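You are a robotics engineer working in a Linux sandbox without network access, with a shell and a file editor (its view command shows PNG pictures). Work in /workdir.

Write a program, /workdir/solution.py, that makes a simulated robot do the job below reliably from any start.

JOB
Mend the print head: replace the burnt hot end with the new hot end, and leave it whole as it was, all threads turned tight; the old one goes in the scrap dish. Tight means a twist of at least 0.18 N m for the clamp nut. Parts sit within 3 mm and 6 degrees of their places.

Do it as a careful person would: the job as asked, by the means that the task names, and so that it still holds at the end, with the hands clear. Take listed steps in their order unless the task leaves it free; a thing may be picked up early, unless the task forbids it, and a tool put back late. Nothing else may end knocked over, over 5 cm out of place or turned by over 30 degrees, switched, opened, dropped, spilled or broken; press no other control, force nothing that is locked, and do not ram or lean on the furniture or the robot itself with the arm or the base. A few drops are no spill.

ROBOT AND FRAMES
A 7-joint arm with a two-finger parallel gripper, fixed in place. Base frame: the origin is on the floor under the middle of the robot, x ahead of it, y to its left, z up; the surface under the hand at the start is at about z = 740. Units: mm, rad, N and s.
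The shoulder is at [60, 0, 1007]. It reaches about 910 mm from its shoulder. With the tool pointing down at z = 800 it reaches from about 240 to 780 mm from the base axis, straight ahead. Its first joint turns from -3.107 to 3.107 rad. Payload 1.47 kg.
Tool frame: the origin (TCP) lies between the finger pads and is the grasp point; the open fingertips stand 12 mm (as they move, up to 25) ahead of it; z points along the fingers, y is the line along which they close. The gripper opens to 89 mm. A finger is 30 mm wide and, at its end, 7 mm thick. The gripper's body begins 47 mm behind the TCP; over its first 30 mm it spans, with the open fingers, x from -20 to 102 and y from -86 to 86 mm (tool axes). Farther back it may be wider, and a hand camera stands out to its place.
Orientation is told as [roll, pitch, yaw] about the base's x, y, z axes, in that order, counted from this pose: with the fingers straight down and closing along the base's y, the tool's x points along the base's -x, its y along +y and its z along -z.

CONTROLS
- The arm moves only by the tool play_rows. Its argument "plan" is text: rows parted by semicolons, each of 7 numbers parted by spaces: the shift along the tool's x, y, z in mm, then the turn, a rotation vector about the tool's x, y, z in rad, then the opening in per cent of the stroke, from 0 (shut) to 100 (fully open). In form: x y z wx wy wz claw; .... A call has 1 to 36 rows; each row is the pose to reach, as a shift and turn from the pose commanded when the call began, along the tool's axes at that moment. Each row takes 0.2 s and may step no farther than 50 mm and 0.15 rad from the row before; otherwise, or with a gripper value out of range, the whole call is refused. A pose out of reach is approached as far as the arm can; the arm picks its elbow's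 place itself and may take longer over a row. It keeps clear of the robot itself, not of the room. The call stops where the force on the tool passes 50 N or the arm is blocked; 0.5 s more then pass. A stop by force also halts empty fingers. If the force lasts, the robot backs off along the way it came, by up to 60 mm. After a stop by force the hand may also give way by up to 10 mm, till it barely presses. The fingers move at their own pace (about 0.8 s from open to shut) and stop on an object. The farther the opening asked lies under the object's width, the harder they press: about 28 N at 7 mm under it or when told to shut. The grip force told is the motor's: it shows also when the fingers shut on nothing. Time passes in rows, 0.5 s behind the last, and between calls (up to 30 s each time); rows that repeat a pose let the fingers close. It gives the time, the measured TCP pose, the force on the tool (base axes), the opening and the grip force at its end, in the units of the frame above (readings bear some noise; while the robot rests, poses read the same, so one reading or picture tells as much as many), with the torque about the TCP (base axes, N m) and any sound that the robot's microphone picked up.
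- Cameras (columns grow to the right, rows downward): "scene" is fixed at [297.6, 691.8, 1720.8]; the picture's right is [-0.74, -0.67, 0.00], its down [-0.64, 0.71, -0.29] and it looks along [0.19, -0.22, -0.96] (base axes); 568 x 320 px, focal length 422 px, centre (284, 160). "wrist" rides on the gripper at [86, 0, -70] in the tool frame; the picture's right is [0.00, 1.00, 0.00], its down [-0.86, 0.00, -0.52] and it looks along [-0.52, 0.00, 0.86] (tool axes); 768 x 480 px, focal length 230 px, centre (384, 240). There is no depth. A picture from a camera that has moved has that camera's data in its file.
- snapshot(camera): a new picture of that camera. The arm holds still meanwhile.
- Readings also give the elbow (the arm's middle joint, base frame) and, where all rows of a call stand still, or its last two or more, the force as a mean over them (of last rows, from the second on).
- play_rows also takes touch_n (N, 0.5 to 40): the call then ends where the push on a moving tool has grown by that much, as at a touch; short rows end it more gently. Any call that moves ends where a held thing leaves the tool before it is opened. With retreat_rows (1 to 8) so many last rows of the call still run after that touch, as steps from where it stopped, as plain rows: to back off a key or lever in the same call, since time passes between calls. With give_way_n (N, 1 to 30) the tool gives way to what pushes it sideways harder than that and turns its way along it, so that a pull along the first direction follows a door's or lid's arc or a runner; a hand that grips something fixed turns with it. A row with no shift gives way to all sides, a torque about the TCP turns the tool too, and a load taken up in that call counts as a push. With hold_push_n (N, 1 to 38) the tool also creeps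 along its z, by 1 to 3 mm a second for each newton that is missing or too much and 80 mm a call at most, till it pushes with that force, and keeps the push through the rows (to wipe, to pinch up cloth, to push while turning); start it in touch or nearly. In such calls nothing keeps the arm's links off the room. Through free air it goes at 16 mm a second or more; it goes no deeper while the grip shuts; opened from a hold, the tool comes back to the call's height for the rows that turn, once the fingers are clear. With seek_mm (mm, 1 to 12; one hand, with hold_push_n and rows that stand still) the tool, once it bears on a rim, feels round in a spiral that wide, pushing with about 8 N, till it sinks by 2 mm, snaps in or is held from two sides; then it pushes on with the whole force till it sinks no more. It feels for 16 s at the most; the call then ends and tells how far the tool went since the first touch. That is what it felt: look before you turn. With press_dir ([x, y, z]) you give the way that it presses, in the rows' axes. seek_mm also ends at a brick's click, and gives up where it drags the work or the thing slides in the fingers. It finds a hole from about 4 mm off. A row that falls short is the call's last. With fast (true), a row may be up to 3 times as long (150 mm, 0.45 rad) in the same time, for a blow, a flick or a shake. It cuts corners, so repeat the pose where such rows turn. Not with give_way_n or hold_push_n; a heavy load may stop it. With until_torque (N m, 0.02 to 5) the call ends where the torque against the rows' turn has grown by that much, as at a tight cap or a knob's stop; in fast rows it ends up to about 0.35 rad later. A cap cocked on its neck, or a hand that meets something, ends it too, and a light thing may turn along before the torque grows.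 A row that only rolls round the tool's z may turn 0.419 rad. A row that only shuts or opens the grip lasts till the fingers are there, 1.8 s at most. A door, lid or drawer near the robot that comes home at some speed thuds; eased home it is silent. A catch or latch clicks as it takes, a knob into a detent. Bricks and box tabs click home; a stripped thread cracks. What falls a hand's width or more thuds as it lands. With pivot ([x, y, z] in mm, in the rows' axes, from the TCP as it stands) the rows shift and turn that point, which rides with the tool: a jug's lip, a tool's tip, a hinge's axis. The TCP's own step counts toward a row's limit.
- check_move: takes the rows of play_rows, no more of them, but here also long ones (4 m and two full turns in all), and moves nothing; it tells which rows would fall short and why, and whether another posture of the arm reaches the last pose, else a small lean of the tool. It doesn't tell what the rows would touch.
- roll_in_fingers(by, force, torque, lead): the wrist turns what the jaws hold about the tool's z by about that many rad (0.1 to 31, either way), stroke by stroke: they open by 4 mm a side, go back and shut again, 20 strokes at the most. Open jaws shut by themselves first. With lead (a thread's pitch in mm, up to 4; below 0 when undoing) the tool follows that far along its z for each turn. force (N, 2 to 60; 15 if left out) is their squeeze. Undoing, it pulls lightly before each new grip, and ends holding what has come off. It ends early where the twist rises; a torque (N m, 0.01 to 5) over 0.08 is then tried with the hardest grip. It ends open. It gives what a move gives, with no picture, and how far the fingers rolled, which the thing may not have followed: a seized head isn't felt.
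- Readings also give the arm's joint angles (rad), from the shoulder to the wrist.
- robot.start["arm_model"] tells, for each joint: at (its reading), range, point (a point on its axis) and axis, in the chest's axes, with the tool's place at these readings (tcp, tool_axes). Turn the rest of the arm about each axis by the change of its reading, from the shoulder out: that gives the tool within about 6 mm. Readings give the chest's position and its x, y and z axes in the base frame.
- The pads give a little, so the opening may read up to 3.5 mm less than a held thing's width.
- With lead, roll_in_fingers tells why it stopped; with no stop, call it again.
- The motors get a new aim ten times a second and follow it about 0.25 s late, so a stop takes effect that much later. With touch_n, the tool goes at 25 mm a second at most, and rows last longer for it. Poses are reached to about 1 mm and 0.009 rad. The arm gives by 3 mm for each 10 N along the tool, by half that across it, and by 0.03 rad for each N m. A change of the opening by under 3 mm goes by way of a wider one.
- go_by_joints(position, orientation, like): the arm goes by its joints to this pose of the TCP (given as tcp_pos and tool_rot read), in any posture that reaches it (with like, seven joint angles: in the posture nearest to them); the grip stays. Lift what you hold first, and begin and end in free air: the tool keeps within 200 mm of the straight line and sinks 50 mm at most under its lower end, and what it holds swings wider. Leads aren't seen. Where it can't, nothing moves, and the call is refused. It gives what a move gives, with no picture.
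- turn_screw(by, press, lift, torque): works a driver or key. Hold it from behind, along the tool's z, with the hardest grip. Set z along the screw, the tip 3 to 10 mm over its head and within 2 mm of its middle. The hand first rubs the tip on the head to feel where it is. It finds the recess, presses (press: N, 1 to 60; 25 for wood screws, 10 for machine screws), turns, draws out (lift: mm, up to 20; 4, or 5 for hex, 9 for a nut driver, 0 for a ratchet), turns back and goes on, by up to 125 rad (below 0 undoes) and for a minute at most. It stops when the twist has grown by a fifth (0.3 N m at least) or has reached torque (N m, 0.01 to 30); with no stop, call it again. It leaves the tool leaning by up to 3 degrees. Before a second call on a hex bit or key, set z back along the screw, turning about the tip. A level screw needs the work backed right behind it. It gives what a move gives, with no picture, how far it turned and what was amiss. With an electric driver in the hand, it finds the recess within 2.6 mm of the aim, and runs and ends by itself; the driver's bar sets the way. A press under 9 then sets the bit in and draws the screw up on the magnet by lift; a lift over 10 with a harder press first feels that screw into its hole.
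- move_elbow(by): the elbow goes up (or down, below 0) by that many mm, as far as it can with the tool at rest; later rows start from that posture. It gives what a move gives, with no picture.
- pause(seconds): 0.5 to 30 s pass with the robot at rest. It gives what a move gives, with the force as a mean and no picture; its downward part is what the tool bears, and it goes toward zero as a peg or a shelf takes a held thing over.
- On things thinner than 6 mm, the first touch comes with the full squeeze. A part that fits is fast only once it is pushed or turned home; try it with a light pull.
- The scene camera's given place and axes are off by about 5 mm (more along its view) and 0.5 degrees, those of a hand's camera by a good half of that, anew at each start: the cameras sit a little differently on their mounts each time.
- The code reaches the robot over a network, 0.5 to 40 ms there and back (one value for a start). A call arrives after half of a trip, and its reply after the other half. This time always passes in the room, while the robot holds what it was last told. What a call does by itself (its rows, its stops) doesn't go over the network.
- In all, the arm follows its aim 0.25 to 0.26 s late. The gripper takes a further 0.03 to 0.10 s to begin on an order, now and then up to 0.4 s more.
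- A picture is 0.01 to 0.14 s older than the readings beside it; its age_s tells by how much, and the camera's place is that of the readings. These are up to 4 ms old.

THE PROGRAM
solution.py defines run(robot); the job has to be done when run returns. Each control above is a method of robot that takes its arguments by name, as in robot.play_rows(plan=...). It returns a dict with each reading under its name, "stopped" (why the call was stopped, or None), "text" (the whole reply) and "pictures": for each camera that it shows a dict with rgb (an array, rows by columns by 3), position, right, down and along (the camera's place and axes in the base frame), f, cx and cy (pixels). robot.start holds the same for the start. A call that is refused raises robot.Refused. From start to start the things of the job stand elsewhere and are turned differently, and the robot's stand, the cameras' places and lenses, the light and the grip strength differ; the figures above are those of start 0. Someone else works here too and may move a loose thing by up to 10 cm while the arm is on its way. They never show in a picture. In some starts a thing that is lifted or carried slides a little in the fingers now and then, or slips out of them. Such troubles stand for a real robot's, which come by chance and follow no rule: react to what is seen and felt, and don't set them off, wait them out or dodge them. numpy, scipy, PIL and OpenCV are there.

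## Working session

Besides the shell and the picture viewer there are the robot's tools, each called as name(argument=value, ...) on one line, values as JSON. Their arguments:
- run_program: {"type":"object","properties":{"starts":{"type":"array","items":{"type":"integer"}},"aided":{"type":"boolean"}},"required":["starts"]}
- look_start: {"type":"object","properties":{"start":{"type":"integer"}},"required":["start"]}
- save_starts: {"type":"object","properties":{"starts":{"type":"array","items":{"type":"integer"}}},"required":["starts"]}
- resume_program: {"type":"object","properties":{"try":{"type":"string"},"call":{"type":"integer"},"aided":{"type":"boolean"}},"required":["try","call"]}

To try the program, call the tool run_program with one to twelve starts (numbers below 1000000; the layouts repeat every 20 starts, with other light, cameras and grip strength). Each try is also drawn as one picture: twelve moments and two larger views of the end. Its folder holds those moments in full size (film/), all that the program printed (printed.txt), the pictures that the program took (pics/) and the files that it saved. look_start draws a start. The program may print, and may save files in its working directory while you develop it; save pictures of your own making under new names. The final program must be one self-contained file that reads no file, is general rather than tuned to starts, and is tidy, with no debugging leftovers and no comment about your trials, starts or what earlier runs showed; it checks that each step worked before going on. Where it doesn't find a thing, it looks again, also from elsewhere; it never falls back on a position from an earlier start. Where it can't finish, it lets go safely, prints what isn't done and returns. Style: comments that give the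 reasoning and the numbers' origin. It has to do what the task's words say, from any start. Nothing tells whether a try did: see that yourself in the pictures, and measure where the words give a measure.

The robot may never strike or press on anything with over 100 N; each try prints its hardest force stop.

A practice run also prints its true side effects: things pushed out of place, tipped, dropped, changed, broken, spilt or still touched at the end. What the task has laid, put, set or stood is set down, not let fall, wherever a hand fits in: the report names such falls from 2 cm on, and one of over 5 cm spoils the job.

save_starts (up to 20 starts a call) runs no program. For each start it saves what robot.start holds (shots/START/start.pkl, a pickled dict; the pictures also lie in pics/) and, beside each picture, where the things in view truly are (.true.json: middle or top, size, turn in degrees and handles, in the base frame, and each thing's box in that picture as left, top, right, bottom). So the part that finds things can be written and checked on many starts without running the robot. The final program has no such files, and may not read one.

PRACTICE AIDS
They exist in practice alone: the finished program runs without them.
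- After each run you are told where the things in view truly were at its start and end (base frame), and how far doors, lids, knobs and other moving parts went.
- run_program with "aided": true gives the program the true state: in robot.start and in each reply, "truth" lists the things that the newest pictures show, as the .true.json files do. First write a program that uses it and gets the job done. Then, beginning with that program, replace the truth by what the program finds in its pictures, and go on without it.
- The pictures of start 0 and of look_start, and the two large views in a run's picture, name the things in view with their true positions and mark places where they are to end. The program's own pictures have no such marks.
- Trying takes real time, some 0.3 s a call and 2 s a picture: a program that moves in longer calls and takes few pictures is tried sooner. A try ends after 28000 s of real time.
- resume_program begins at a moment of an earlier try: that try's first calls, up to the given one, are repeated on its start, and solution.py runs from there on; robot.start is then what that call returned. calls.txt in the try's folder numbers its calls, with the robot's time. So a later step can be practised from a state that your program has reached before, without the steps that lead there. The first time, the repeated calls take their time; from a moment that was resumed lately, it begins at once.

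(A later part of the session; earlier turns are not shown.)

```bash
cd /workdir; cat src/a_head.py src/e_hand.py
```

```text
"""Swap the hot end of a print head.

The leaflet's order of assembly is hot end, clamp bar, two nuts, fan, cowl. The
program takes these off in reverse, lays them on free table, puts the burnt hot
end into the scrap dish and builds the head up again round the new one.

Every part is measured in the hand camera by fitting the edges of a small solid
model. Lengths are mm, angles rad, poses 4 x 4 matrices in the base frame.
"""
import contextlib
import itertools
import math
import re
from collections import namedtuple

import cv2
import numpy as np
from scipy import ndimage
from scipy.spatial.transform import Rotation

# ------------------------------------------------------------------ geometry

UP = np.array([0.0, 0.0, 1.0])
TOOL_DOWN = np.diag([-1.0, 1.0, -1.0])  # the tool's axes at roll = pitch = yaw = 0


def wrap(angle, period=2 * math.pi):
    return (angle + period / 2) % period - period / 2


def frame(position=(0, 0, 0), rotation=np.eye(3)):
    pose = np.eye(4)
    pose[:3, :3], pose[:3, 3] = rotation, position
    return pose


def flat(x=0.0, y=0.0, z=0.0, yaw=0.0):
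    """The pose of a thing that lies level."""
    c, s = math.cos(yaw), math.sin(yaw)
    return frame((x, y, z), [[c, -s, 0], [s, c, 0], [0, 0, 1]])


def nudge(delta):
    """A shift and a rotation vector as a pose."""
    return frame(delta[:3], Rotation.from_rotvec(delta[3:]).as_matrix())


def turning(a, b):
    """The least turn that takes the direction a to b, as a pose."""
    axis = np.cross(a, b)
    sine = np.linalg.norm(axis)
    return nudge([0, 0, 0, *axis * math.atan2(sine, np.dot(a, b)) / max(sine, 1e-9)])


def about(point, motion):
    """The motion, done about this point instead of the origin."""
    return frame(point) @ motion @ inverse(frame(point))


def inverse(pose):
    return frame(-pose[:3, :3].T @ pose[:3, 3], pose[:3, :3].T)


def apply(pose, points):
    return np.asarray(points, float) @ pose[:3, :3].T + pose[:3, 3]


def yaw_of(pose):
    return math.atan2(pose[1, 0], pose[0, 0])


def tilt_of(pose):
    return math.acos(min(1.0, abs(pose[2, 2])))


def raised(pose, by):
    return flat(z=by) @ pose


def laid(pose, z):
    """The pose, laid level at that height."""
    return flat(*pose[:2, 3], z, yaw_of(pose))


def turn_between(a, b):
    return Rotation.from_matrix(a[:3, :3] @ b[:3, :3].T).magnitude()


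def gap(a, b):
    """The level distance between two poses."""
    return float(np.linalg.norm(a[:2, 3] - b[:2, 3]))


# --------------------------------------------------------------------- motion

FULL_OPEN = 88.9  # the gripper's opening at 100 per cent
GIVE = np.array([0.15, 0.15, 0.3])  # mm that the arm gives for each newton
WRIST_SWING = 2.8  # the last joint ends at 3.05 either way
MOST_LEAN = 1.3  # beyond that the wrist would meet the table


class Stuck(Exception):
    """The job can't go on."""


class Mishap(Exception):
    """A step went wrong, but may be begun again once its part and the `lost` things are found."""

    def __init__(self, text, *lost):
        super().__init__(text)
        self.lost = lost


def tool_pose(position, yaw):
    """The tool with its fingers straight down."""
    return frame(position, flat(yaw=yaw)[:3, :3] @ TOOL_DOWN)


def yaw_and_lean(pose):
    """A tool's attitude as a yaw and, after that, a rotation vector about a level axis."""
    turn = Rotation.from_matrix(pose[:3, :3] @ TOOL_DOWN)
    yaw = wrap(2 * math.atan2(*turn.as_quat()[2:]))
    return yaw, (Rotation.from_euler('z', -yaw) * turn).as_rotvec()


class Hand:
    """Moves the tool to poses in the base frame.

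    Rows count from the commanded pose, which is never told. It is kept here as
    `aim`, since each reading scatters round it by about half a millimetre.
    """

    def __init__(self, robot):
        self.robot = robot
        self.mount = np.eye(4)
        self.heard, self.jammed = '', False
        self.resync(robot.start)
        self.asked = self.opening
        arm = robot.start['arm_model']
        shoulder, elbow, wrist = np.array(arm['point'], float)[[1, 3, 5]]
        self.shoulder = robot.start['chest position'] + shoulder @ np.array(robot.start['chest axes'])
        self.arm_length = np.linalg.norm(elbow - shoulder) + np.linalg.norm(wrist - elbow)
        to_tcp = np.array(arm['tool_axes']) @ (arm['tcp'] - wrist)
        self.wrist_aside, self.wrist_behind = math.hypot(*to_tcp[:2]), to_tcp[2]

    def azimuth(self, pose):
        return math.atan2(pose[1, 3] - self.shoulder[1], pose[0, 3] - self.shoulder[0])

    def wrist_angle(self, pose):
        """The last joint's angle at this tool pose, with the elbow up."""
        return wrap(self.azimuth(pose) - yaw_and_lean(pose)[0] - math.pi)

    def upright(self, position, wrist_angle):
        return tool_pose(position, self.azimuth(frame(position)) - math.pi - wrist_angle)

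    def slack(self, pose, shifts=0.0):
        """How many mm short of full stretch the arm is at this tool pose, or at each of some shifts from it."""
        x, y, z = ((pose[:3, 3] + shifts - self.shoulder) @ pose[:3, :3]).T
        return self.arm_length - np.hypot(np.hypot(x, y) - self.wrist_aside, z - self.wrist_behind)

    def reaches(self, pose, shifts=0.0):
        """Whether the tool can work at this pose over the table, and rise from there.

        A steep lean goes sideways, or outwards on a stretched arm. Elsewhere the tool would pass
        the forearm's line, where the wrist flips and its housing comes down on the table.
        """
        lean = math.acos(np.clip(-pose[2, 2], -1, 1))
        out, side = pose[:2, 2] @ flat(yaw=self.azimuth(pose))[:2, :2]
        radius = np.linalg.norm(pose[:2, 3] - self.wrist_behind * pose[:2, 2] - self.shoulder[:2])  # the wrist's
        sound = ((lean < 0.6 or abs(side) > 1.3 * abs(out) or 0 < out < 0.78 and radius > 560)
                 and lean < MOST_LEAN and radius > 190 + 80 * lean
                 and abs(self.wrist_angle(pose)) < (WRIST_SWING if lean < 0.3 else 2.2))  # a lean adds to it
        return sound & (np.minimum(self.slack(pose, shifts), self.slack(pose, shifts + 40 * UP)) > 8)

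    def pulled_in(self, pose):
        """The pose, brought towards the robot as far as the arm needs."""
        azimuth = self.azimuth(pose)
        for _ in range(300):
            if self.slack(pose) > 6:
                break
            pose = flat(-2 * math.cos(azimuth), -2 * math.sin(azimuth)) @ pose
        return pose

    def read(self, reply):
        self.reply = reply
        self.pose = frame(reply['tcp_pos'],
                          Rotation.from_euler('xyz', reply['tool_rot']).as_matrix() @ TOOL_DOWN)
        self.opening = reply['opening']
        self.force = np.array(reply.get('mean force', reply['contact_force']), float)
        self.wrist = reply['joint angles'][-1]
        self.heard += str(reply.get('heard', ''))
        return reply

    def resync(self, reply):
        """After a call that steers by itself: the aim is the reading plus what the arm gives under load."""
        self.read(reply)
        self.aim, self.doubt = self.pose.copy(), 1.0
        if np.linalg.norm(self.force) > 2:
            self.aim[:3, 3] -= self.force * GIVE
        return reply

    def play(self, poses, opening=None, **options):
        """One play_rows call through these poses, with one opening for all or one for each."""
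        openings = np.broadcast_to(self.asked if opening is None else opening, len(poses))
        self.asked = float(openings[-1])
        rows, last = [], np.zeros(3)
        for pose, width in zip(poses, openings):
            step = inverse(self.aim) @ pose
            turn = Rotation.from_matrix(step[:3, :3]).as_rotvec()
            if np.linalg.norm(turn - last) > math.pi:  # count on past half a turn
                turn *= 1 - 2 * math.pi / np.linalg.norm(turn)
            last = turn
            rows.append([*step[:3, 3], *turn, min(100.0, 100 * width / FULL_OPEN)])
        reply = self.robot.play_rows(
            plan='; '.join(' '.join(f'{v:.4f}' for v in row) for row in rows), **options)
        self.read(reply)
        if 'out of reach' in reply['text']:  # the rows after that one were not played
            self.jammed = 'at its end' in reply['text']
            self.resync(reply)
            raise Mishap('the arm fell short of a pose')
        if 'hold_push_n' in options:
            return self.resync(reply)
        end, way = poses[-1].copy(), poses[-1][:3, 3] - self.aim[:3, 3]
        if reply['stopped'] and 'touch_n' in options and way.any():
            # After a touch the aim lies on the rows' line, as far along as the tool got.
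            end[:3, 3] += way * ((self.pose[:3, 3] - end[:3, 3]) @ way) / (way @ way)
        off = self.pose[:3, 3] - end[:3, 3]
        turn = Rotation.from_matrix(self.pose[:3, :3] @ end[:3, :3].T).as_rotvec()
        # Slow moves end within about 0.6 mm of their aim, long quick ones up to 5 mm off.
        quick = 'touch_n' not in options and np.linalg.norm(way) > 40
        if (np.linalg.norm(off - self.force * GIVE) > (10 if quick else 5) or np.linalg.norm(turn) > 0.04
                or reply['stopped'] and 'touch_n' not in options):
            return self.resync(reply)
        self.aim = end
        if np.linalg.norm(self.force) < 2 and np.linalg.norm(way) > 2 and not reply['stopped']:
            # A running mean of free arrivals. `doubt` is the aim's variance over a slow arrival's;
            # it grows with the way, since rows follow the tool's not quite known axes.
            self.doubt += 0.02 + (way @ way) / 250 ** 2
            gain = self.doubt / (self.doubt + (8 if quick else 1))
            self.doubt *= 1 - gain
            self.aim[:3, 3] += gain * off
            self.aim[:3, :3] = Rotation.from_rotvec(0.3 * turn).as_matrix() @ self.aim[:3, :3]
        return reply

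    def line(self, start, end, step):
        """Poses from start to end, at most step mm and 0.14 rad apart, turning the way the wrist allows."""
        (yaw, lean), (end_yaw, end_lean) = yaw_and_lean(start), yaw_and_lean(end)
        turn = wrap(end_yaw - yaw)
        wrist = (self.wrist + wrap(self.wrist_angle(start) - self.wrist)
                 + wrap(self.azimuth(end) - self.azimuth(start)) - turn)
        if abs(turn) > 0.1:
            turn += wrist - wrap(wrist)
        shift = end[:3, 3] - start[:3, 3]
        n = max(1, math.ceil(np.linalg.norm(shift) / step),
                math.ceil(math.hypot(turn, np.linalg.norm(end_lean - lean)) / 0.14))
        return [frame(start[:3, 3] + shift * s, flat(yaw=yaw + turn * s)[:3, :3]
                      @ Rotation.from_rotvec(lean + (end_lean - lean) * s).as_matrix() @ TOOL_DOWN)
                for s in np.arange(1, n + 1) / n]

    def route(self, start, end, step):
        """Like a line, but the tool travels upright and leans only on the spot, which keeps the arm's posture."""
        stops = [tool_pose(pose[:3, 3], yaw_and_lean(pose)[0]) for pose in (start, end) if tilt_of(pose) > 0.1]
        if gap(start, end) < 60 and turn_between(start, end) < 0.2:
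            stops = []
        stops = [start, *stops, end]
        return [self.pulled_in(pose) for a, b in zip(stops, stops[1:]) for pose in self.line(a, b, step)]

    def follow(self, poses, opening=None, **options):
        """Play any number of poses, 20 to a call: that is less than half a turn."""
        openings = np.broadcast_to(self.asked if opening is None else opening, len(poses))
        for first in range(0, len(poses), 20):
            reply = self.play(poses[first:first + 20], openings[first:first + 20], **options)
            if reply['stopped']:
                break
        return reply

    def go(self, target, step=20.0, **options):
        # The arm trails its aim: after long steps it needs a row of rest to arrive.
        return self.follow(self.line(self.aim, target, step) + [target] * (step > 8), **options)

    def fly(self, target, level, opening=None):
        """Rise to the level, then cross to above the target; the fingers move only on the way across."""
        level = max(level, self.aim[2, 3], target[2, 3])
        up, over = (self.pulled_in(raised(pose, level - pose[2, 3])) for pose in (self.aim, target))
        rise = self.line(self.aim, up, 25) if level > self.aim[2, 3] + 2 else []
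        across = self.route(up, over, 40) + [over] * 2
        return self.follow(rise + across, [self.asked] * len(rise)
                           + [self.asked if opening is None else opening] * len(across))

    def flipped(self):
        """Whether the wrist has gone over to its other side, or a joint has run into its end."""
        forearm, bend = self.reply['joint angles'][4:6]
        return self.jammed or abs(wrap(forearm)) > 2.3 or bend < 0 and tilt_of(self.pose) > 0.9

    def contorted(self):
        """Whether the arm has left its upright plane, though the tool points down."""
        _, _, upper_arm, _, forearm, _, _ = self.reply['joint angles']
        return tilt_of(self.pose) < 0.05 and max(abs(wrap(upper_arm)), abs(wrap(forearm))) > 0.7

    def elbow_up(self, level):
        """Rise to the level and take the plain posture, in which wrist_angle and slack hold true."""
        azimuth = self.azimuth(self.pose)
        # 450 out, the swing of a move by joints stays well clear of the leaflets.
        high = self.upright(apply(flat(*self.shoulder[:2], level, azimuth), [450, 0, 0]), -math.pi / 2)
        if self.pose[2, 3] < level - 50:
            with contextlib.suppress(Mishap):  # a jammed arm rises as far as it can
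                self.go(self.pulled_in(raised(self.aim, level - 50 - self.pose[2, 3])), 30)
        self.jammed = False
        self.resync(self.robot.go_by_joints(
            position=high[:3, 3].tolist(), orientation=[0.0, 0.0, yaw_and_lean(high)[0]],
            like=[azimuth, 0.2, 0.0, 1.5, 0.0, 1.3, -math.pi / 2]))

    def grip(self, opening):
        return self.play([self.aim], opening)

    def look(self):
        picture = self.robot.snapshot(camera='wrist')['pictures']['wrist']
        return View(picture, self.mount, self.pose, self.opening)
```

```bash
cd /workdir; cat src/g_plan.py
```

```text
# --------------------------------------------------------- grips and free places

# pose: the tool's. square: the same without any skew. down: the side on which the part can then be
# set down, in its own frame. final: the grip serves to fit it.
Grip = namedtuple('Grip', 'pose square width opening down final')
LEANS = [nudge([0, 0, 0, 0, lean, 0]) for lean in np.arange(64) * math.pi / 32]


class Planner(Scene):
    """Chooses where to take a part and where to lay it.

    A part in the head or flat on the table is taken from straight above. Else the
    tool leans about the line along which the fingers close: that adds reach, meets
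    a fallen part squarely, and lets it be set down a quarter turn on.
    """

    def upright_grip(self, part):
        """The grip that also serves at the part's seat, or None if the arm has none."""
        hand, pose, seat = self.hand, self.place_of(part), self.stand.pose @ part.seat
        lift = part.tip + finger_reach(part.width)
        if not part.period:
            # A nut on its stud is held 5.8 higher: there the fingers turn above the fan's pins.
            tools = [hand.upright(pose[:3, 3] + (lift + THREAD * part.fitted) * UP, -math.pi / 2)]
        else:
            tools = []
            for turn in yaw_of(part.holds[0].pose) + np.array([0, math.pi]):
                here, there = (tool_pose(p[:3, 3] + lift * UP, yaw_of(p) + turn) for p in (pose, seat))
                if max(abs(hand.wrist_angle(here)), abs(hand.wrist_angle(there))) < WRIST_SWING:
                    tools.append(here)
        for tool in tools:
            if hand.slack(tool) > (1 if part.fitted else 8):
                return Grip(tool, tool, part.width, part.width + 14, -UP, True)
        return None

    def grips(self, part, pose, skews=(0,), margin=8):
        """The ways to take the part at this pose, best first: one for each pair of faces and way round.

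        The scores are on the scale of 4 for each millimetre that the hand lacks in room.
        """
        hand, tight, wide, leaflets = self.hand, self.relief(part, 1), self.relief(part, margin), self.leaflets()

        def rate(hold, face, axes, skew):
            """With the tool turned like that: the best spot for each side that the part could be laid on."""
            square, reach = face @ axes, finger_reach(hold.width)
            tool = about(face[:3, 3], flat(yaw=skew)) @ square @ flat(z=-reach)
            opening, lean = hold.width + 11 + 55 * abs(skew), tilt_of(tool)
            shifts, corners = hold.tips @ face[:3, :3].T, apply(pose, part.corners) - face[:3, 3]
            usable = hand.reaches(tool, shifts)
            if not usable.any() or skew and opening > FULL_OPEN:
                return
            cover, fingers = hold.cover(axes[:3, :3]), square[:3, 2]
            points = hand_points(hold.width, min(opening, FULL_OPEN))
            # The part may reach 45 in between the fingers; then come their links.
            usable &= ((cover > 0) & (shifts @ fingers - (corners @ fingers).min() < 45)
                       & (shifts[:, 2] + apply(tool, points)[:, 2].min() > TABLE_Z + 1))
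            if not usable.any():
                return
            shifts = shifts[usable]
            room = (wide if lean > 0.5 else tight).clearance(apply(tool, points) + shifts[:, None])
            merit = (4 * np.minimum(room, 1.5) + 6 * cover[usable] - 0.04 * np.linalg.norm(shifts, axis=1)
                     + 2 * self.bare_share(tool @ flat(90), 0, 60))  # a camera over table is far from a leaflet
            points = (points - reach * UP) @ square[:3, :3].T
            for down in (*face[:3, ::2].T[:2], *-face[:3, ::2].T[:2]):
                side, lean_then = down @ pose[:3, :3], math.acos(np.clip(fingers @ down, -1, 1))
                over_table = (corners @ down).max() - shifts @ down - (points @ down).max()
                daring = lean > 0.5 and down[2] > -0.3  # a turn over can wait for a roomier place
                scores = np.where((over_table > 1.5) & ((room > 1) | (not daring)), merit, -np.inf)
                best = frame(shifts[scores.argmax()])
                if (lean_then < MOST_LEAN and np.isfinite(scores.max())
                        and (not daring or leaflets.clearance(apply(best @ tool, WRIST)) > 0)):
                    yield (scores.max() - 3 * (lean ** 2 + lean_then ** 2) - 20 * part.turns_to_go(side),
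                           Grip(best @ tool, best @ square, hold.width, min(opening, FULL_OPEN), side, False))

        found = []
        for hold, spin, way in itertools.product(part.holds, part.spins(pose), (0, math.pi)):
            face = pose @ flat(yaw=spin) @ hold.pose
            if abs(face[2, 1]) < 0.8:  # else a finger would have to get under the part
                rated = [option for lean in LEANS for skew in skews
                         for option in rate(hold, face, lean @ flat(yaw=way), skew)]
                found += sorted(rated, key=lambda option: option[0])[-1:]
        return [grip for _, grip in sorted(found, key=lambda option: -option[0])]

    def grip_for(self, part):
        """The grip to try next. Each miss passes on to the next best."""
        if part.fitted or self.on_table(part) and not part.misses:
            grip = self.upright_grip(part)
            if grip and (part.fitted or self.relief(part, 1).clearance(
                    apply(grip.pose, hand_points(grip.width, grip.opening))) > 1):
                return grip
        # Only a lean towards a far part adds reach, so that may be taken askew: the pads square it.
        grips = [] if part.fitted else self.grips(part, part.pose) or self.grips(part, part.pose, (-0.4, 0.4))
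        if not grips:
            raise Stuck(f'the {part.name} is out of reach')
        return grips[part.misses % len(grips)]

    def backed(self, part, grip, by):
        """The grip's pose, drawn up along the pads till the fingertips are `by` over the part."""
        way = UP - grip.pose[2, 1] * grip.pose[:3, 1]
        way /= np.linalg.norm(way)
        tips = apply(grip.pose, lattice([-15, 15], 0, finger_reach(grip.width)))
        depth = (apply(self.place_of(part), part.model[0].corners) @ way).max() - (tips @ way).min()
        return frame(way * (depth + by)) @ grip.pose

    def free_spots(self, part):
        """The middles of bare patches of table for this part: first those near the stand and in easy reach."""
        free = self.free & ~self.footprints(12, but=part)
        room = CELL * ndimage.distance_transform_edt(np.pad(free, 1))[1:-1, 1:-1]
        reach = self.distances(self.hand.shoulder)
        cost = self.distances(self.stand.pose[:, 3]) + 0.3 * np.abs(reach - 450)
        cost[(room < part.room) | (reach < 270) | (reach > 660)] = np.inf
        while np.isfinite(cost.min()):
            spot = self.grid.reshape(-1, 3)[cost.argmin()]
            yield spot
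            cost[self.distances(spot) < 50] = np.inf

    def parking_place(self, part, turn):
        """A pose on free table for the held part. If it isn't upright there, one from which it can be turned on."""
        hand, pose = self.hand, part.settled(self.place_of(part), self.down)
        tool, turns = pose @ inverse(self.grasp), part.turns_to_go(self.down)
        wrist, plain, goals = hand.wrist_angle(tool), tilt_of(tool) < 0.3, []
        # The wrist keeps its angle, short of its ends, but for the turn asked. A lean goes sideways.
        angles = ([np.clip(wrist, -2.2, 2.2) + turn] if plain and not turns
                  else sorted(np.array([-4, -3, -2, 2, 3, 4]) * math.pi / 6, key=lambda angle: abs(angle - wrist)))
        relief, leaflets, points = self.relief(part, 14), self.leaflets(), hand_points(self.pinched, self.pinched + 14)
        for spot, angle in itertools.product(self.free_spots(part), angles):
            swing = hand.azimuth(frame(spot)) - hand.azimuth(pose) + wrist - angle
            move = flat(*spot[:2], 0, swing) @ flat(*-apply(pose, part.centre)[:2])
            if plain or (hand.reaches(move @ tool) and relief.clearance(apply(move @ tool, points)) > -3
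                         and leaflets.clearance(apply(move @ tool, WRIST)) > 0):
                goals.append(move @ pose)
                if not turns or any(part.turns_to_go(grip.down) < turns
                                    for grip in self.grips(part, goals[-1], margin=16)):
                    return goals[-1]
        if not goals:
            raise Stuck(f'there is no free table for the {part.name}')
        return goals[0]
```

```bash
cd /workdir; cat src/h_job.py
```

```text
# -------------------------------------------------------------------- the job

class Job(Planner):
    """The handling of the parts."""

    # ------------------------------------------------------------- picking up

    def hover(self, part):
        """Go to just above the part, wherever it has got to, and measure it from there."""
        confirmed = False
        for _ in range(5):
            grip = self.grip_for(part)
            view = self.look_from(self.backed(part, grip, 22), grip.opening)
            shift = self.remeasure(view, self.stand if part.fitted else part)
            if shift < math.inf and (not part.fitted or self.measure(view, part) is not None):
                if shift < 12:
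                    return
            elif confirmed:  # a search has just found it here, so only this view is poor
                return
            else:
                before = self.place_of(part)
                self.search(part)
                confirmed = gap(before, self.place_of(part)) < 4
        raise Stuck(f'the {part.name} is never where it was just seen')

    def take_hold(self, part):
        """Find the part and shut the fingers on it. True if that grip serves to fit it."""
        hand = self.hand
        self.hover(part)
        grip = self.grip_for(part)
        self.fly(self.backed(part, grip, 8), grip.opening)
        blocked = self.feel(grip.pose) and hand.pose[2, 3] > grip.pose[2, 3] + 3
        # 12 under its width gives the full squeeze, and the pads then read about 0.5 under it.
        if blocked or abs(hand.grip(grip.width - 12)['opening'] - grip.width + 0.5) > 3.5:
            hand.grip(grip.opening)
            part.misses += 1
            raise Mishap(f'the fingers did not get round the {part.name}')
        if self.rests(part):  # the pads have squared it and drawn it to their middle
            middle, across = grip.square[:3, 3], hand.pose[:3, 1] * [1, 1, 0]
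            part.pose = (frame(across * ((hand.pose[:3, 3] - middle) @ hand.pose[:3, 1]))
                         @ about(middle, turning(grip.square[:3, 1] * [1, 1, 0], across)) @ part.pose)
            self.remeasure(hand.look(), part)
        self.grasp, self.pinched, self.down = inverse(hand.pose) @ self.place_of(part), hand.opening, grip.down
        return grip.final and gap(self.place_of(part), hand.pose) < 4

    def lift(self, part):
        """Take the part and draw it off whatever it sits on. True if the grip serves to fit it."""
        hand = self.hand
        final = self.take_hold(part)
        free, way = self.rests(part), self.place_of(part)[:3, 2]
        if part.fitted and part in self.nuts:
            self.unscrew(part)
        self.held, part.fitted = part, False
        if not free:  # along its own axis, in case it hangs on a pin
            hand.go(frame((way if way[2] > 0.5 else UP) * (part.entry + 6)) @ hand.aim, 5)
            self.check_hold()
        return final

    def pick_up(self, part):
        """End with the part lifted, in a grip that serves to fit it."""
        for _ in range(8):
            if self.lift(part):
                return
            self.park(part, turn=0.5)
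        raise Stuck(f'the {part.name} can not be brought into a good grip')

    # ----------------------------------------------------------- setting down

    def carry_over(self, goal):
        self.fly(raised(goal @ inverse(self.grasp), CARRY))

    def set_down(self, goal):
        """Lower the held part onto the goal. True if it touches there; it may have sunk 12 in the fingers."""
        self.carry_over(goal)
        tool = goal @ inverse(self.grasp)
        touched = self.feel(raised(tool, 15)) or self.feel(raised(tool, -9), 2, 3)
        return touched and self.place_of(self.held)[2, 3] - goal[2, 3] < 13

    def let_go(self, part):
        """Open round the part and rise till the fingertips are clear of it."""
        hand = self.hand
        hand.grip(min(FULL_OPEN, self.pinched + 14))
        self.held, part.misses = None, 0
        top = apply(self.place_of(part), part.model[0].corners)[:, 2].max()
        tips = apply(hand.aim, lattice([-15, 15], 0, finger_reach(self.pinched)))
        hand.go(raised(hand.aim, top + 20 - tips[:, 2].min()), 10)

    def park(self, part, turn=0.0):
        """Set the held part down on free table."""
        for _ in range(4):
            part.pose = self.parking_place(part, turn)
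            if self.set_down(part.pose):
                self.let_go(part)
                return self.confirm(part)
            # It met something, or no table: strike that patch off the map.
            self.free &= self.distances(apply(part.pose, part.centre)) > part.room
        raise Stuck(f'the {part.name} can not be set down')

    def take_off(self, part):
        """Move a part from the head to the table. Should it fall there, it may lie on any side for now."""
        if not self.rests(part):
            self.lift(part)
            self.park(part)
        if not self.rests(part):
            raise Mishap(f'the {part.name} does not lie flat')

    def dish_pose(self):
        """The held hot end's pose along the middle of the dish's floor, 4 over the table."""
        hand, options = self.hand, []
        for turn in (0, math.pi):
            # The hot end's middle lies 10 from its holes, towards the nozzle.
            goal = self.dish.pose @ flat(z=4, yaw=math.pi / 2 + turn) @ flat(y=10)
            tool = goal @ inverse(self.grasp)
            if abs(hand.wrist_angle(tool)) < WRIST_SWING:
                # The camera stands out by 100: better over bare table than towards a leaflet.
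                options.append((self.bare_share(tool @ flat(110), 0, 80), turn, goal))
        goal = max(options)[2]
        # A far dish is reached by leaning outwards about the hot end's far edge.
        pivot = flat(*goal[:3, 3], hand.azimuth(goal)) @ flat(-15)
        for lean in np.arange(0, 0.4, 0.02):
            leaning = pivot @ nudge([0, 0, 0, 0, -lean, 0]) @ inverse(pivot) @ goal
            if hand.slack(raised(leaning @ inverse(self.grasp), 40)) > 6:
                return leaning
        raise Stuck('the scrap dish is out of reach')

    def scrap(self, part):
        """Move the burnt hot end from the head into the dish."""
        dish = self.dish
        if self.in_dish(part):
            return
        self.pick_up(part)
        self.carry_over(self.dish_pose())
        if self.remeasure(self.hand.look(), dish) == math.inf:
            self.search(dish)
        if not self.set_down(self.dish_pose()):
            raise Mishap('the burnt hot end does not go down into the dish', dish)
        part.pose = laid(self.place_of(part), TABLE_Z + 4)
        self.let_go(part)
        self.check_scrap()

    def check_scrap(self):
        """See, from above the dish, that the burnt hot end lies in it."""
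        if self.remeasure(self.hand.look(), self.dish) == math.inf:
            self.search(self.dish)
        self.confirm(self.burnt)
        if not self.in_dish(self.burnt):
            raise Mishap('the burnt hot end is not in the dish')

    # ---------------------------------------------------------------- fitting

    def seat_pose(self, part):
        """The tool's pose that puts the held part into its seat."""
        seat = self.stand.pose @ part.seat
        if part.period:
            return seat @ inverse(self.grasp)
        tool = self.hand.upright(seat[:3, 3], -math.pi / 2)
        return flat(*seat[:3, 3], yaw_of(tool @ self.grasp)) @ inverse(self.grasp)

    def height_over_seat(self, part):
        return self.place_of(part)[2, 3] - (self.stand.pose @ part.seat)[2, 3]

    def check_view(self, part):
        """Measure the stand afresh and allow for a part that has sunk between the pads. True if that is seen."""
        view = self.hand.look()
        if self.remeasure(view, self.stand) > 12:
            raise Mishap('the stand is not where it was', self.stand)
        expected, seen = self.place_of(part), self.measure(view, part, (0.1, 0.5, 10, 0, 0, 0.01))
        if seen is not None and abs(seen[2, 3] - expected[2, 3]) > 1.5:
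            self.grasp = inverse(self.hand.pose) @ raised(expected, seen[2, 3] - expected[2, 3])
        return seen is not None

    def insert(self, part, depth):
        """Bring the held part down over its pins, to `depth` over its seat.

        The arm lands within about 0.6 mm and the pins catch within about 1 mm:
        so a miss is simply tried again, then a little aside, and by feeling round.
        """
        hand = self.hand
        self.fly(raised(self.seat_pose(part), part.entry + 6))
        for attempt in range(12):
            if not self.check_view(part) and attempt > 2:  # not just glare, then
                raise Mishap(f'the {part.name} has shifted in the fingers')
            aside = flat(yaw=2.4 * attempt)[:2, 0] * (attempt > 2)  # 1 mm, each time another way
            tool = flat(*aside) @ self.seat_pose(part)
            self.feel(raised(tool, part.entry + 3))
            self.feel(raised(tool, depth - 5), 1.5, 6)
            height = self.height_over_seat(part)
            if height > depth + 1.5 and part not in self.nuts:  # a nut could be slid off its stud
                if height < part.entry - 1.5:  # on the pins, but binding
                    hand.play([hand.aim] * 8, hold_push_n=12, give_way_n=2)
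                elif attempt % 4 == 3:
                    hand.play([hand.aim] * 3, hold_push_n=10, seek_mm=3)
                self.check_hold()
                height = self.height_over_seat(part)
            if -3 < height - depth < 1.5:
                return
            hand.go(raised(hand.aim, part.entry + 6 - height), 4)
            self.check_hold()
        raise Mishap(f'the {part.name} does not go onto its pins', self.stand)

    def press_home(self, part):
        """Press with 10 N, for which the arm gives 3 mm; the cowl harder, till it has snapped."""
        hand = self.hand
        for depth in (3, 5, 7):
            hand.play([raised(hand.aim, -depth)] * 3 + [hand.aim])
            if part is not self.cowl or 'snap' in hand.heard:
                return
        raise Mishap('the cowl does not snap on')

    def put_on(self, part):
        self.pick_up(part)
        self.hand.heard = ''
        if part in self.nuts:
            self.insert(part, THREAD)
            self.held, part.fitted = None, True
            self.screw_on(part)
        else:
            self.insert(part, 0)
            self.press_home(part)
            part.fitted = True
        self.let_go(part)
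        self.confirm(part)
        if not part.fitted:
            raise Mishap(f'the {part.name} does not sit in its place')

    # ---------------------------------------------------------------- threads

    def stroke(self, nut, level, way, press, regrip=True):
        """Turn the nut as far as the wrist goes (way 1: on, -1: off), bearing down `press` mm from the level.

        With regrip the fingers first open and go back. Returns the angle turned.
        """
        hand, poses, openings = self.hand, [], []
        start, loose = raised(hand.aim, level - hand.aim[2, 3]), nut.width + 8
        first, last = (-way * WRIST_SWING - hand.wrist) * regrip, way * WRIST_SWING - hand.wrist

        def add(angles, down, opening):
            poses.extend(start @ flat(z=down, yaw=angle) for angle in angles)
            openings.extend([opening] * len(angles))

        def between(a, b):  # a row that only rolls may turn 0.419
            return np.linspace(a, b, math.ceil(abs(b - a) / 0.41) + 1)[1:]

        if regrip:
            poses.append(hand.aim)
            openings.append(loose)
            add([0, *between(0, first), first], 0, loose)
            add([first], 0, 0)
        add([first, *between(first, last)], press, 0)
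        if hand.play(poses, openings)['stopped'] or abs(hand.opening - nut.width) > 4:
            hand.grip(loose)
            raise Mishap(f'the fingers lost the {nut.name} while turning it')
        return abs(last - first)

    def unscrew(self, nut):
        """Turn the nut in the fingers off its thread."""
        hand = self.hand
        level = hand.aim[2, 3]
        # Bearing down keeps the loose stand from turning along as the nut breaks free.
        turned = self.stroke(nut, level, -1, 2.5, regrip=False)
        while turned < 2 * math.pi * (nut.entry + 1):
            turned += self.stroke(nut, level, -1, 0)
            if turned > 2 * math.pi * (THREAD + 1.2):
                before = hand.aim.copy()
                if not self.feel(raised(before, 4), 1, 4) and hand.force[2] > -3:  # it follows a light pull
                    foot = level + 4 - nut.tip - finger_reach(nut.width)
                    self.grasp = inverse(hand.pose) @ flat(*hand.pose[:2, 3], foot)
                    return
                hand.go(before)
        raise Stuck(f'the {nut.name} does not come off')

    def screw_on(self, nut):
        """Run the nut down in long strokes, bearing on it lightly, and then tighten it."""
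        hand = self.hand
        hand.grip(nut.width + 8)
        hand.go(self.upright_grip(nut).pose, 5)
        level, turned, twists = hand.aim[2, 3], 0, []
        while turned + 2 * WRIST_SWING < 2 * math.pi * (THREAD - 0.3):
            turned += self.stroke(nut, level, 1, 1.4)
        hand.grip(nut.width + 8)
        for _ in range(8):
            hand.go(hand.upright([*self.place_of(nut)[:2, 3], level], -0.5))
            reply = hand.resync(self.robot.roll_in_fingers(by=31, force=15, lead=1, torque=TWIST))
            hand.asked, why = hand.opening, reply['stopped'] or ''
            if 'hold nothing' in why:
                hand.grip(nut.width + 8)
                raise Mishap(f'the {nut.name} is not on its stud')
            slip = re.search(r'about ([\d.]+) N m', why)  # a weak grip slips first, and tells at what twist
            twists.append(TWIST if 'torque asked for' in why else float(slip[1]) if slip else 0)
            if sum(twist > 0.7 * TWIST for twist in twists) == 2:  # twice, so that no jolt passes for it
                return
        raise Stuck(f'the {nut.name} does not come tight')

    # ------------------------------------------------------------------ steps

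    def attempt(self, step, *parts):
        """Do a step; after a mishap, free the hand, find what is lost and begin the step again."""
        lost = []
        for _ in range(12):
            try:
                if self.held:
                    self.park(self.held)
                while lost:
                    self.search(lost[0])
                    lost.pop(0)
                return step(*parts)
            except Mishap as mishap:
                print(f'Trying again: {mishap}.')
                lost = list(dict.fromkeys([*lost, *mishap.lost, *parts]))
        raise Stuck('the same step keeps going wrong')

    def steps(self):
        yield 'find the print head', self.survey
        for part in (self.cowl, self.fan, *self.nuts, self.bar):
            yield f'take off the {part.name}', self.take_off, part
        yield 'put the burnt hot end into the scrap dish', self.scrap, self.burnt
        for part in (self.new, self.bar, *self.nuts, self.fan, self.cowl):
            yield f'fit the {part.name}', self.put_on, part

    def withdraw(self):
        """Leave with empty, open fingers well above the work."""
        hand = self.hand
        try:
            if self.held:
                self.park(self.held)
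        except (Stuck, Mishap) as trouble:
            print(f'While setting down: {trouble}.')
        if self.held:  # at least lower it onto whatever is below
            hand.go(raised(hand.aim, TABLE_Z - 5 - self.place_of(self.held)[2, 3]), 4, touch_n=3)
        hand.grip(min(FULL_OPEN, hand.opening + 8))
        hand.fly(hand.aim, TABLE_Z + 200, FULL_OPEN)


def run(robot):
    job = Job(robot)
    steps = list(job.steps())
    try:
        while steps:
            job.attempt(*steps[0][1:])
            steps.pop(0)
        print('The new hot end is in, the head is whole and tight, and the burnt one is in the scrap dish.')
    except (Stuck, robot.Refused) as trouble:
        print(f'Stopped: {trouble}. Not done: {"; ".join(step[0] for step in steps)}.')
    job.withdraw()
```

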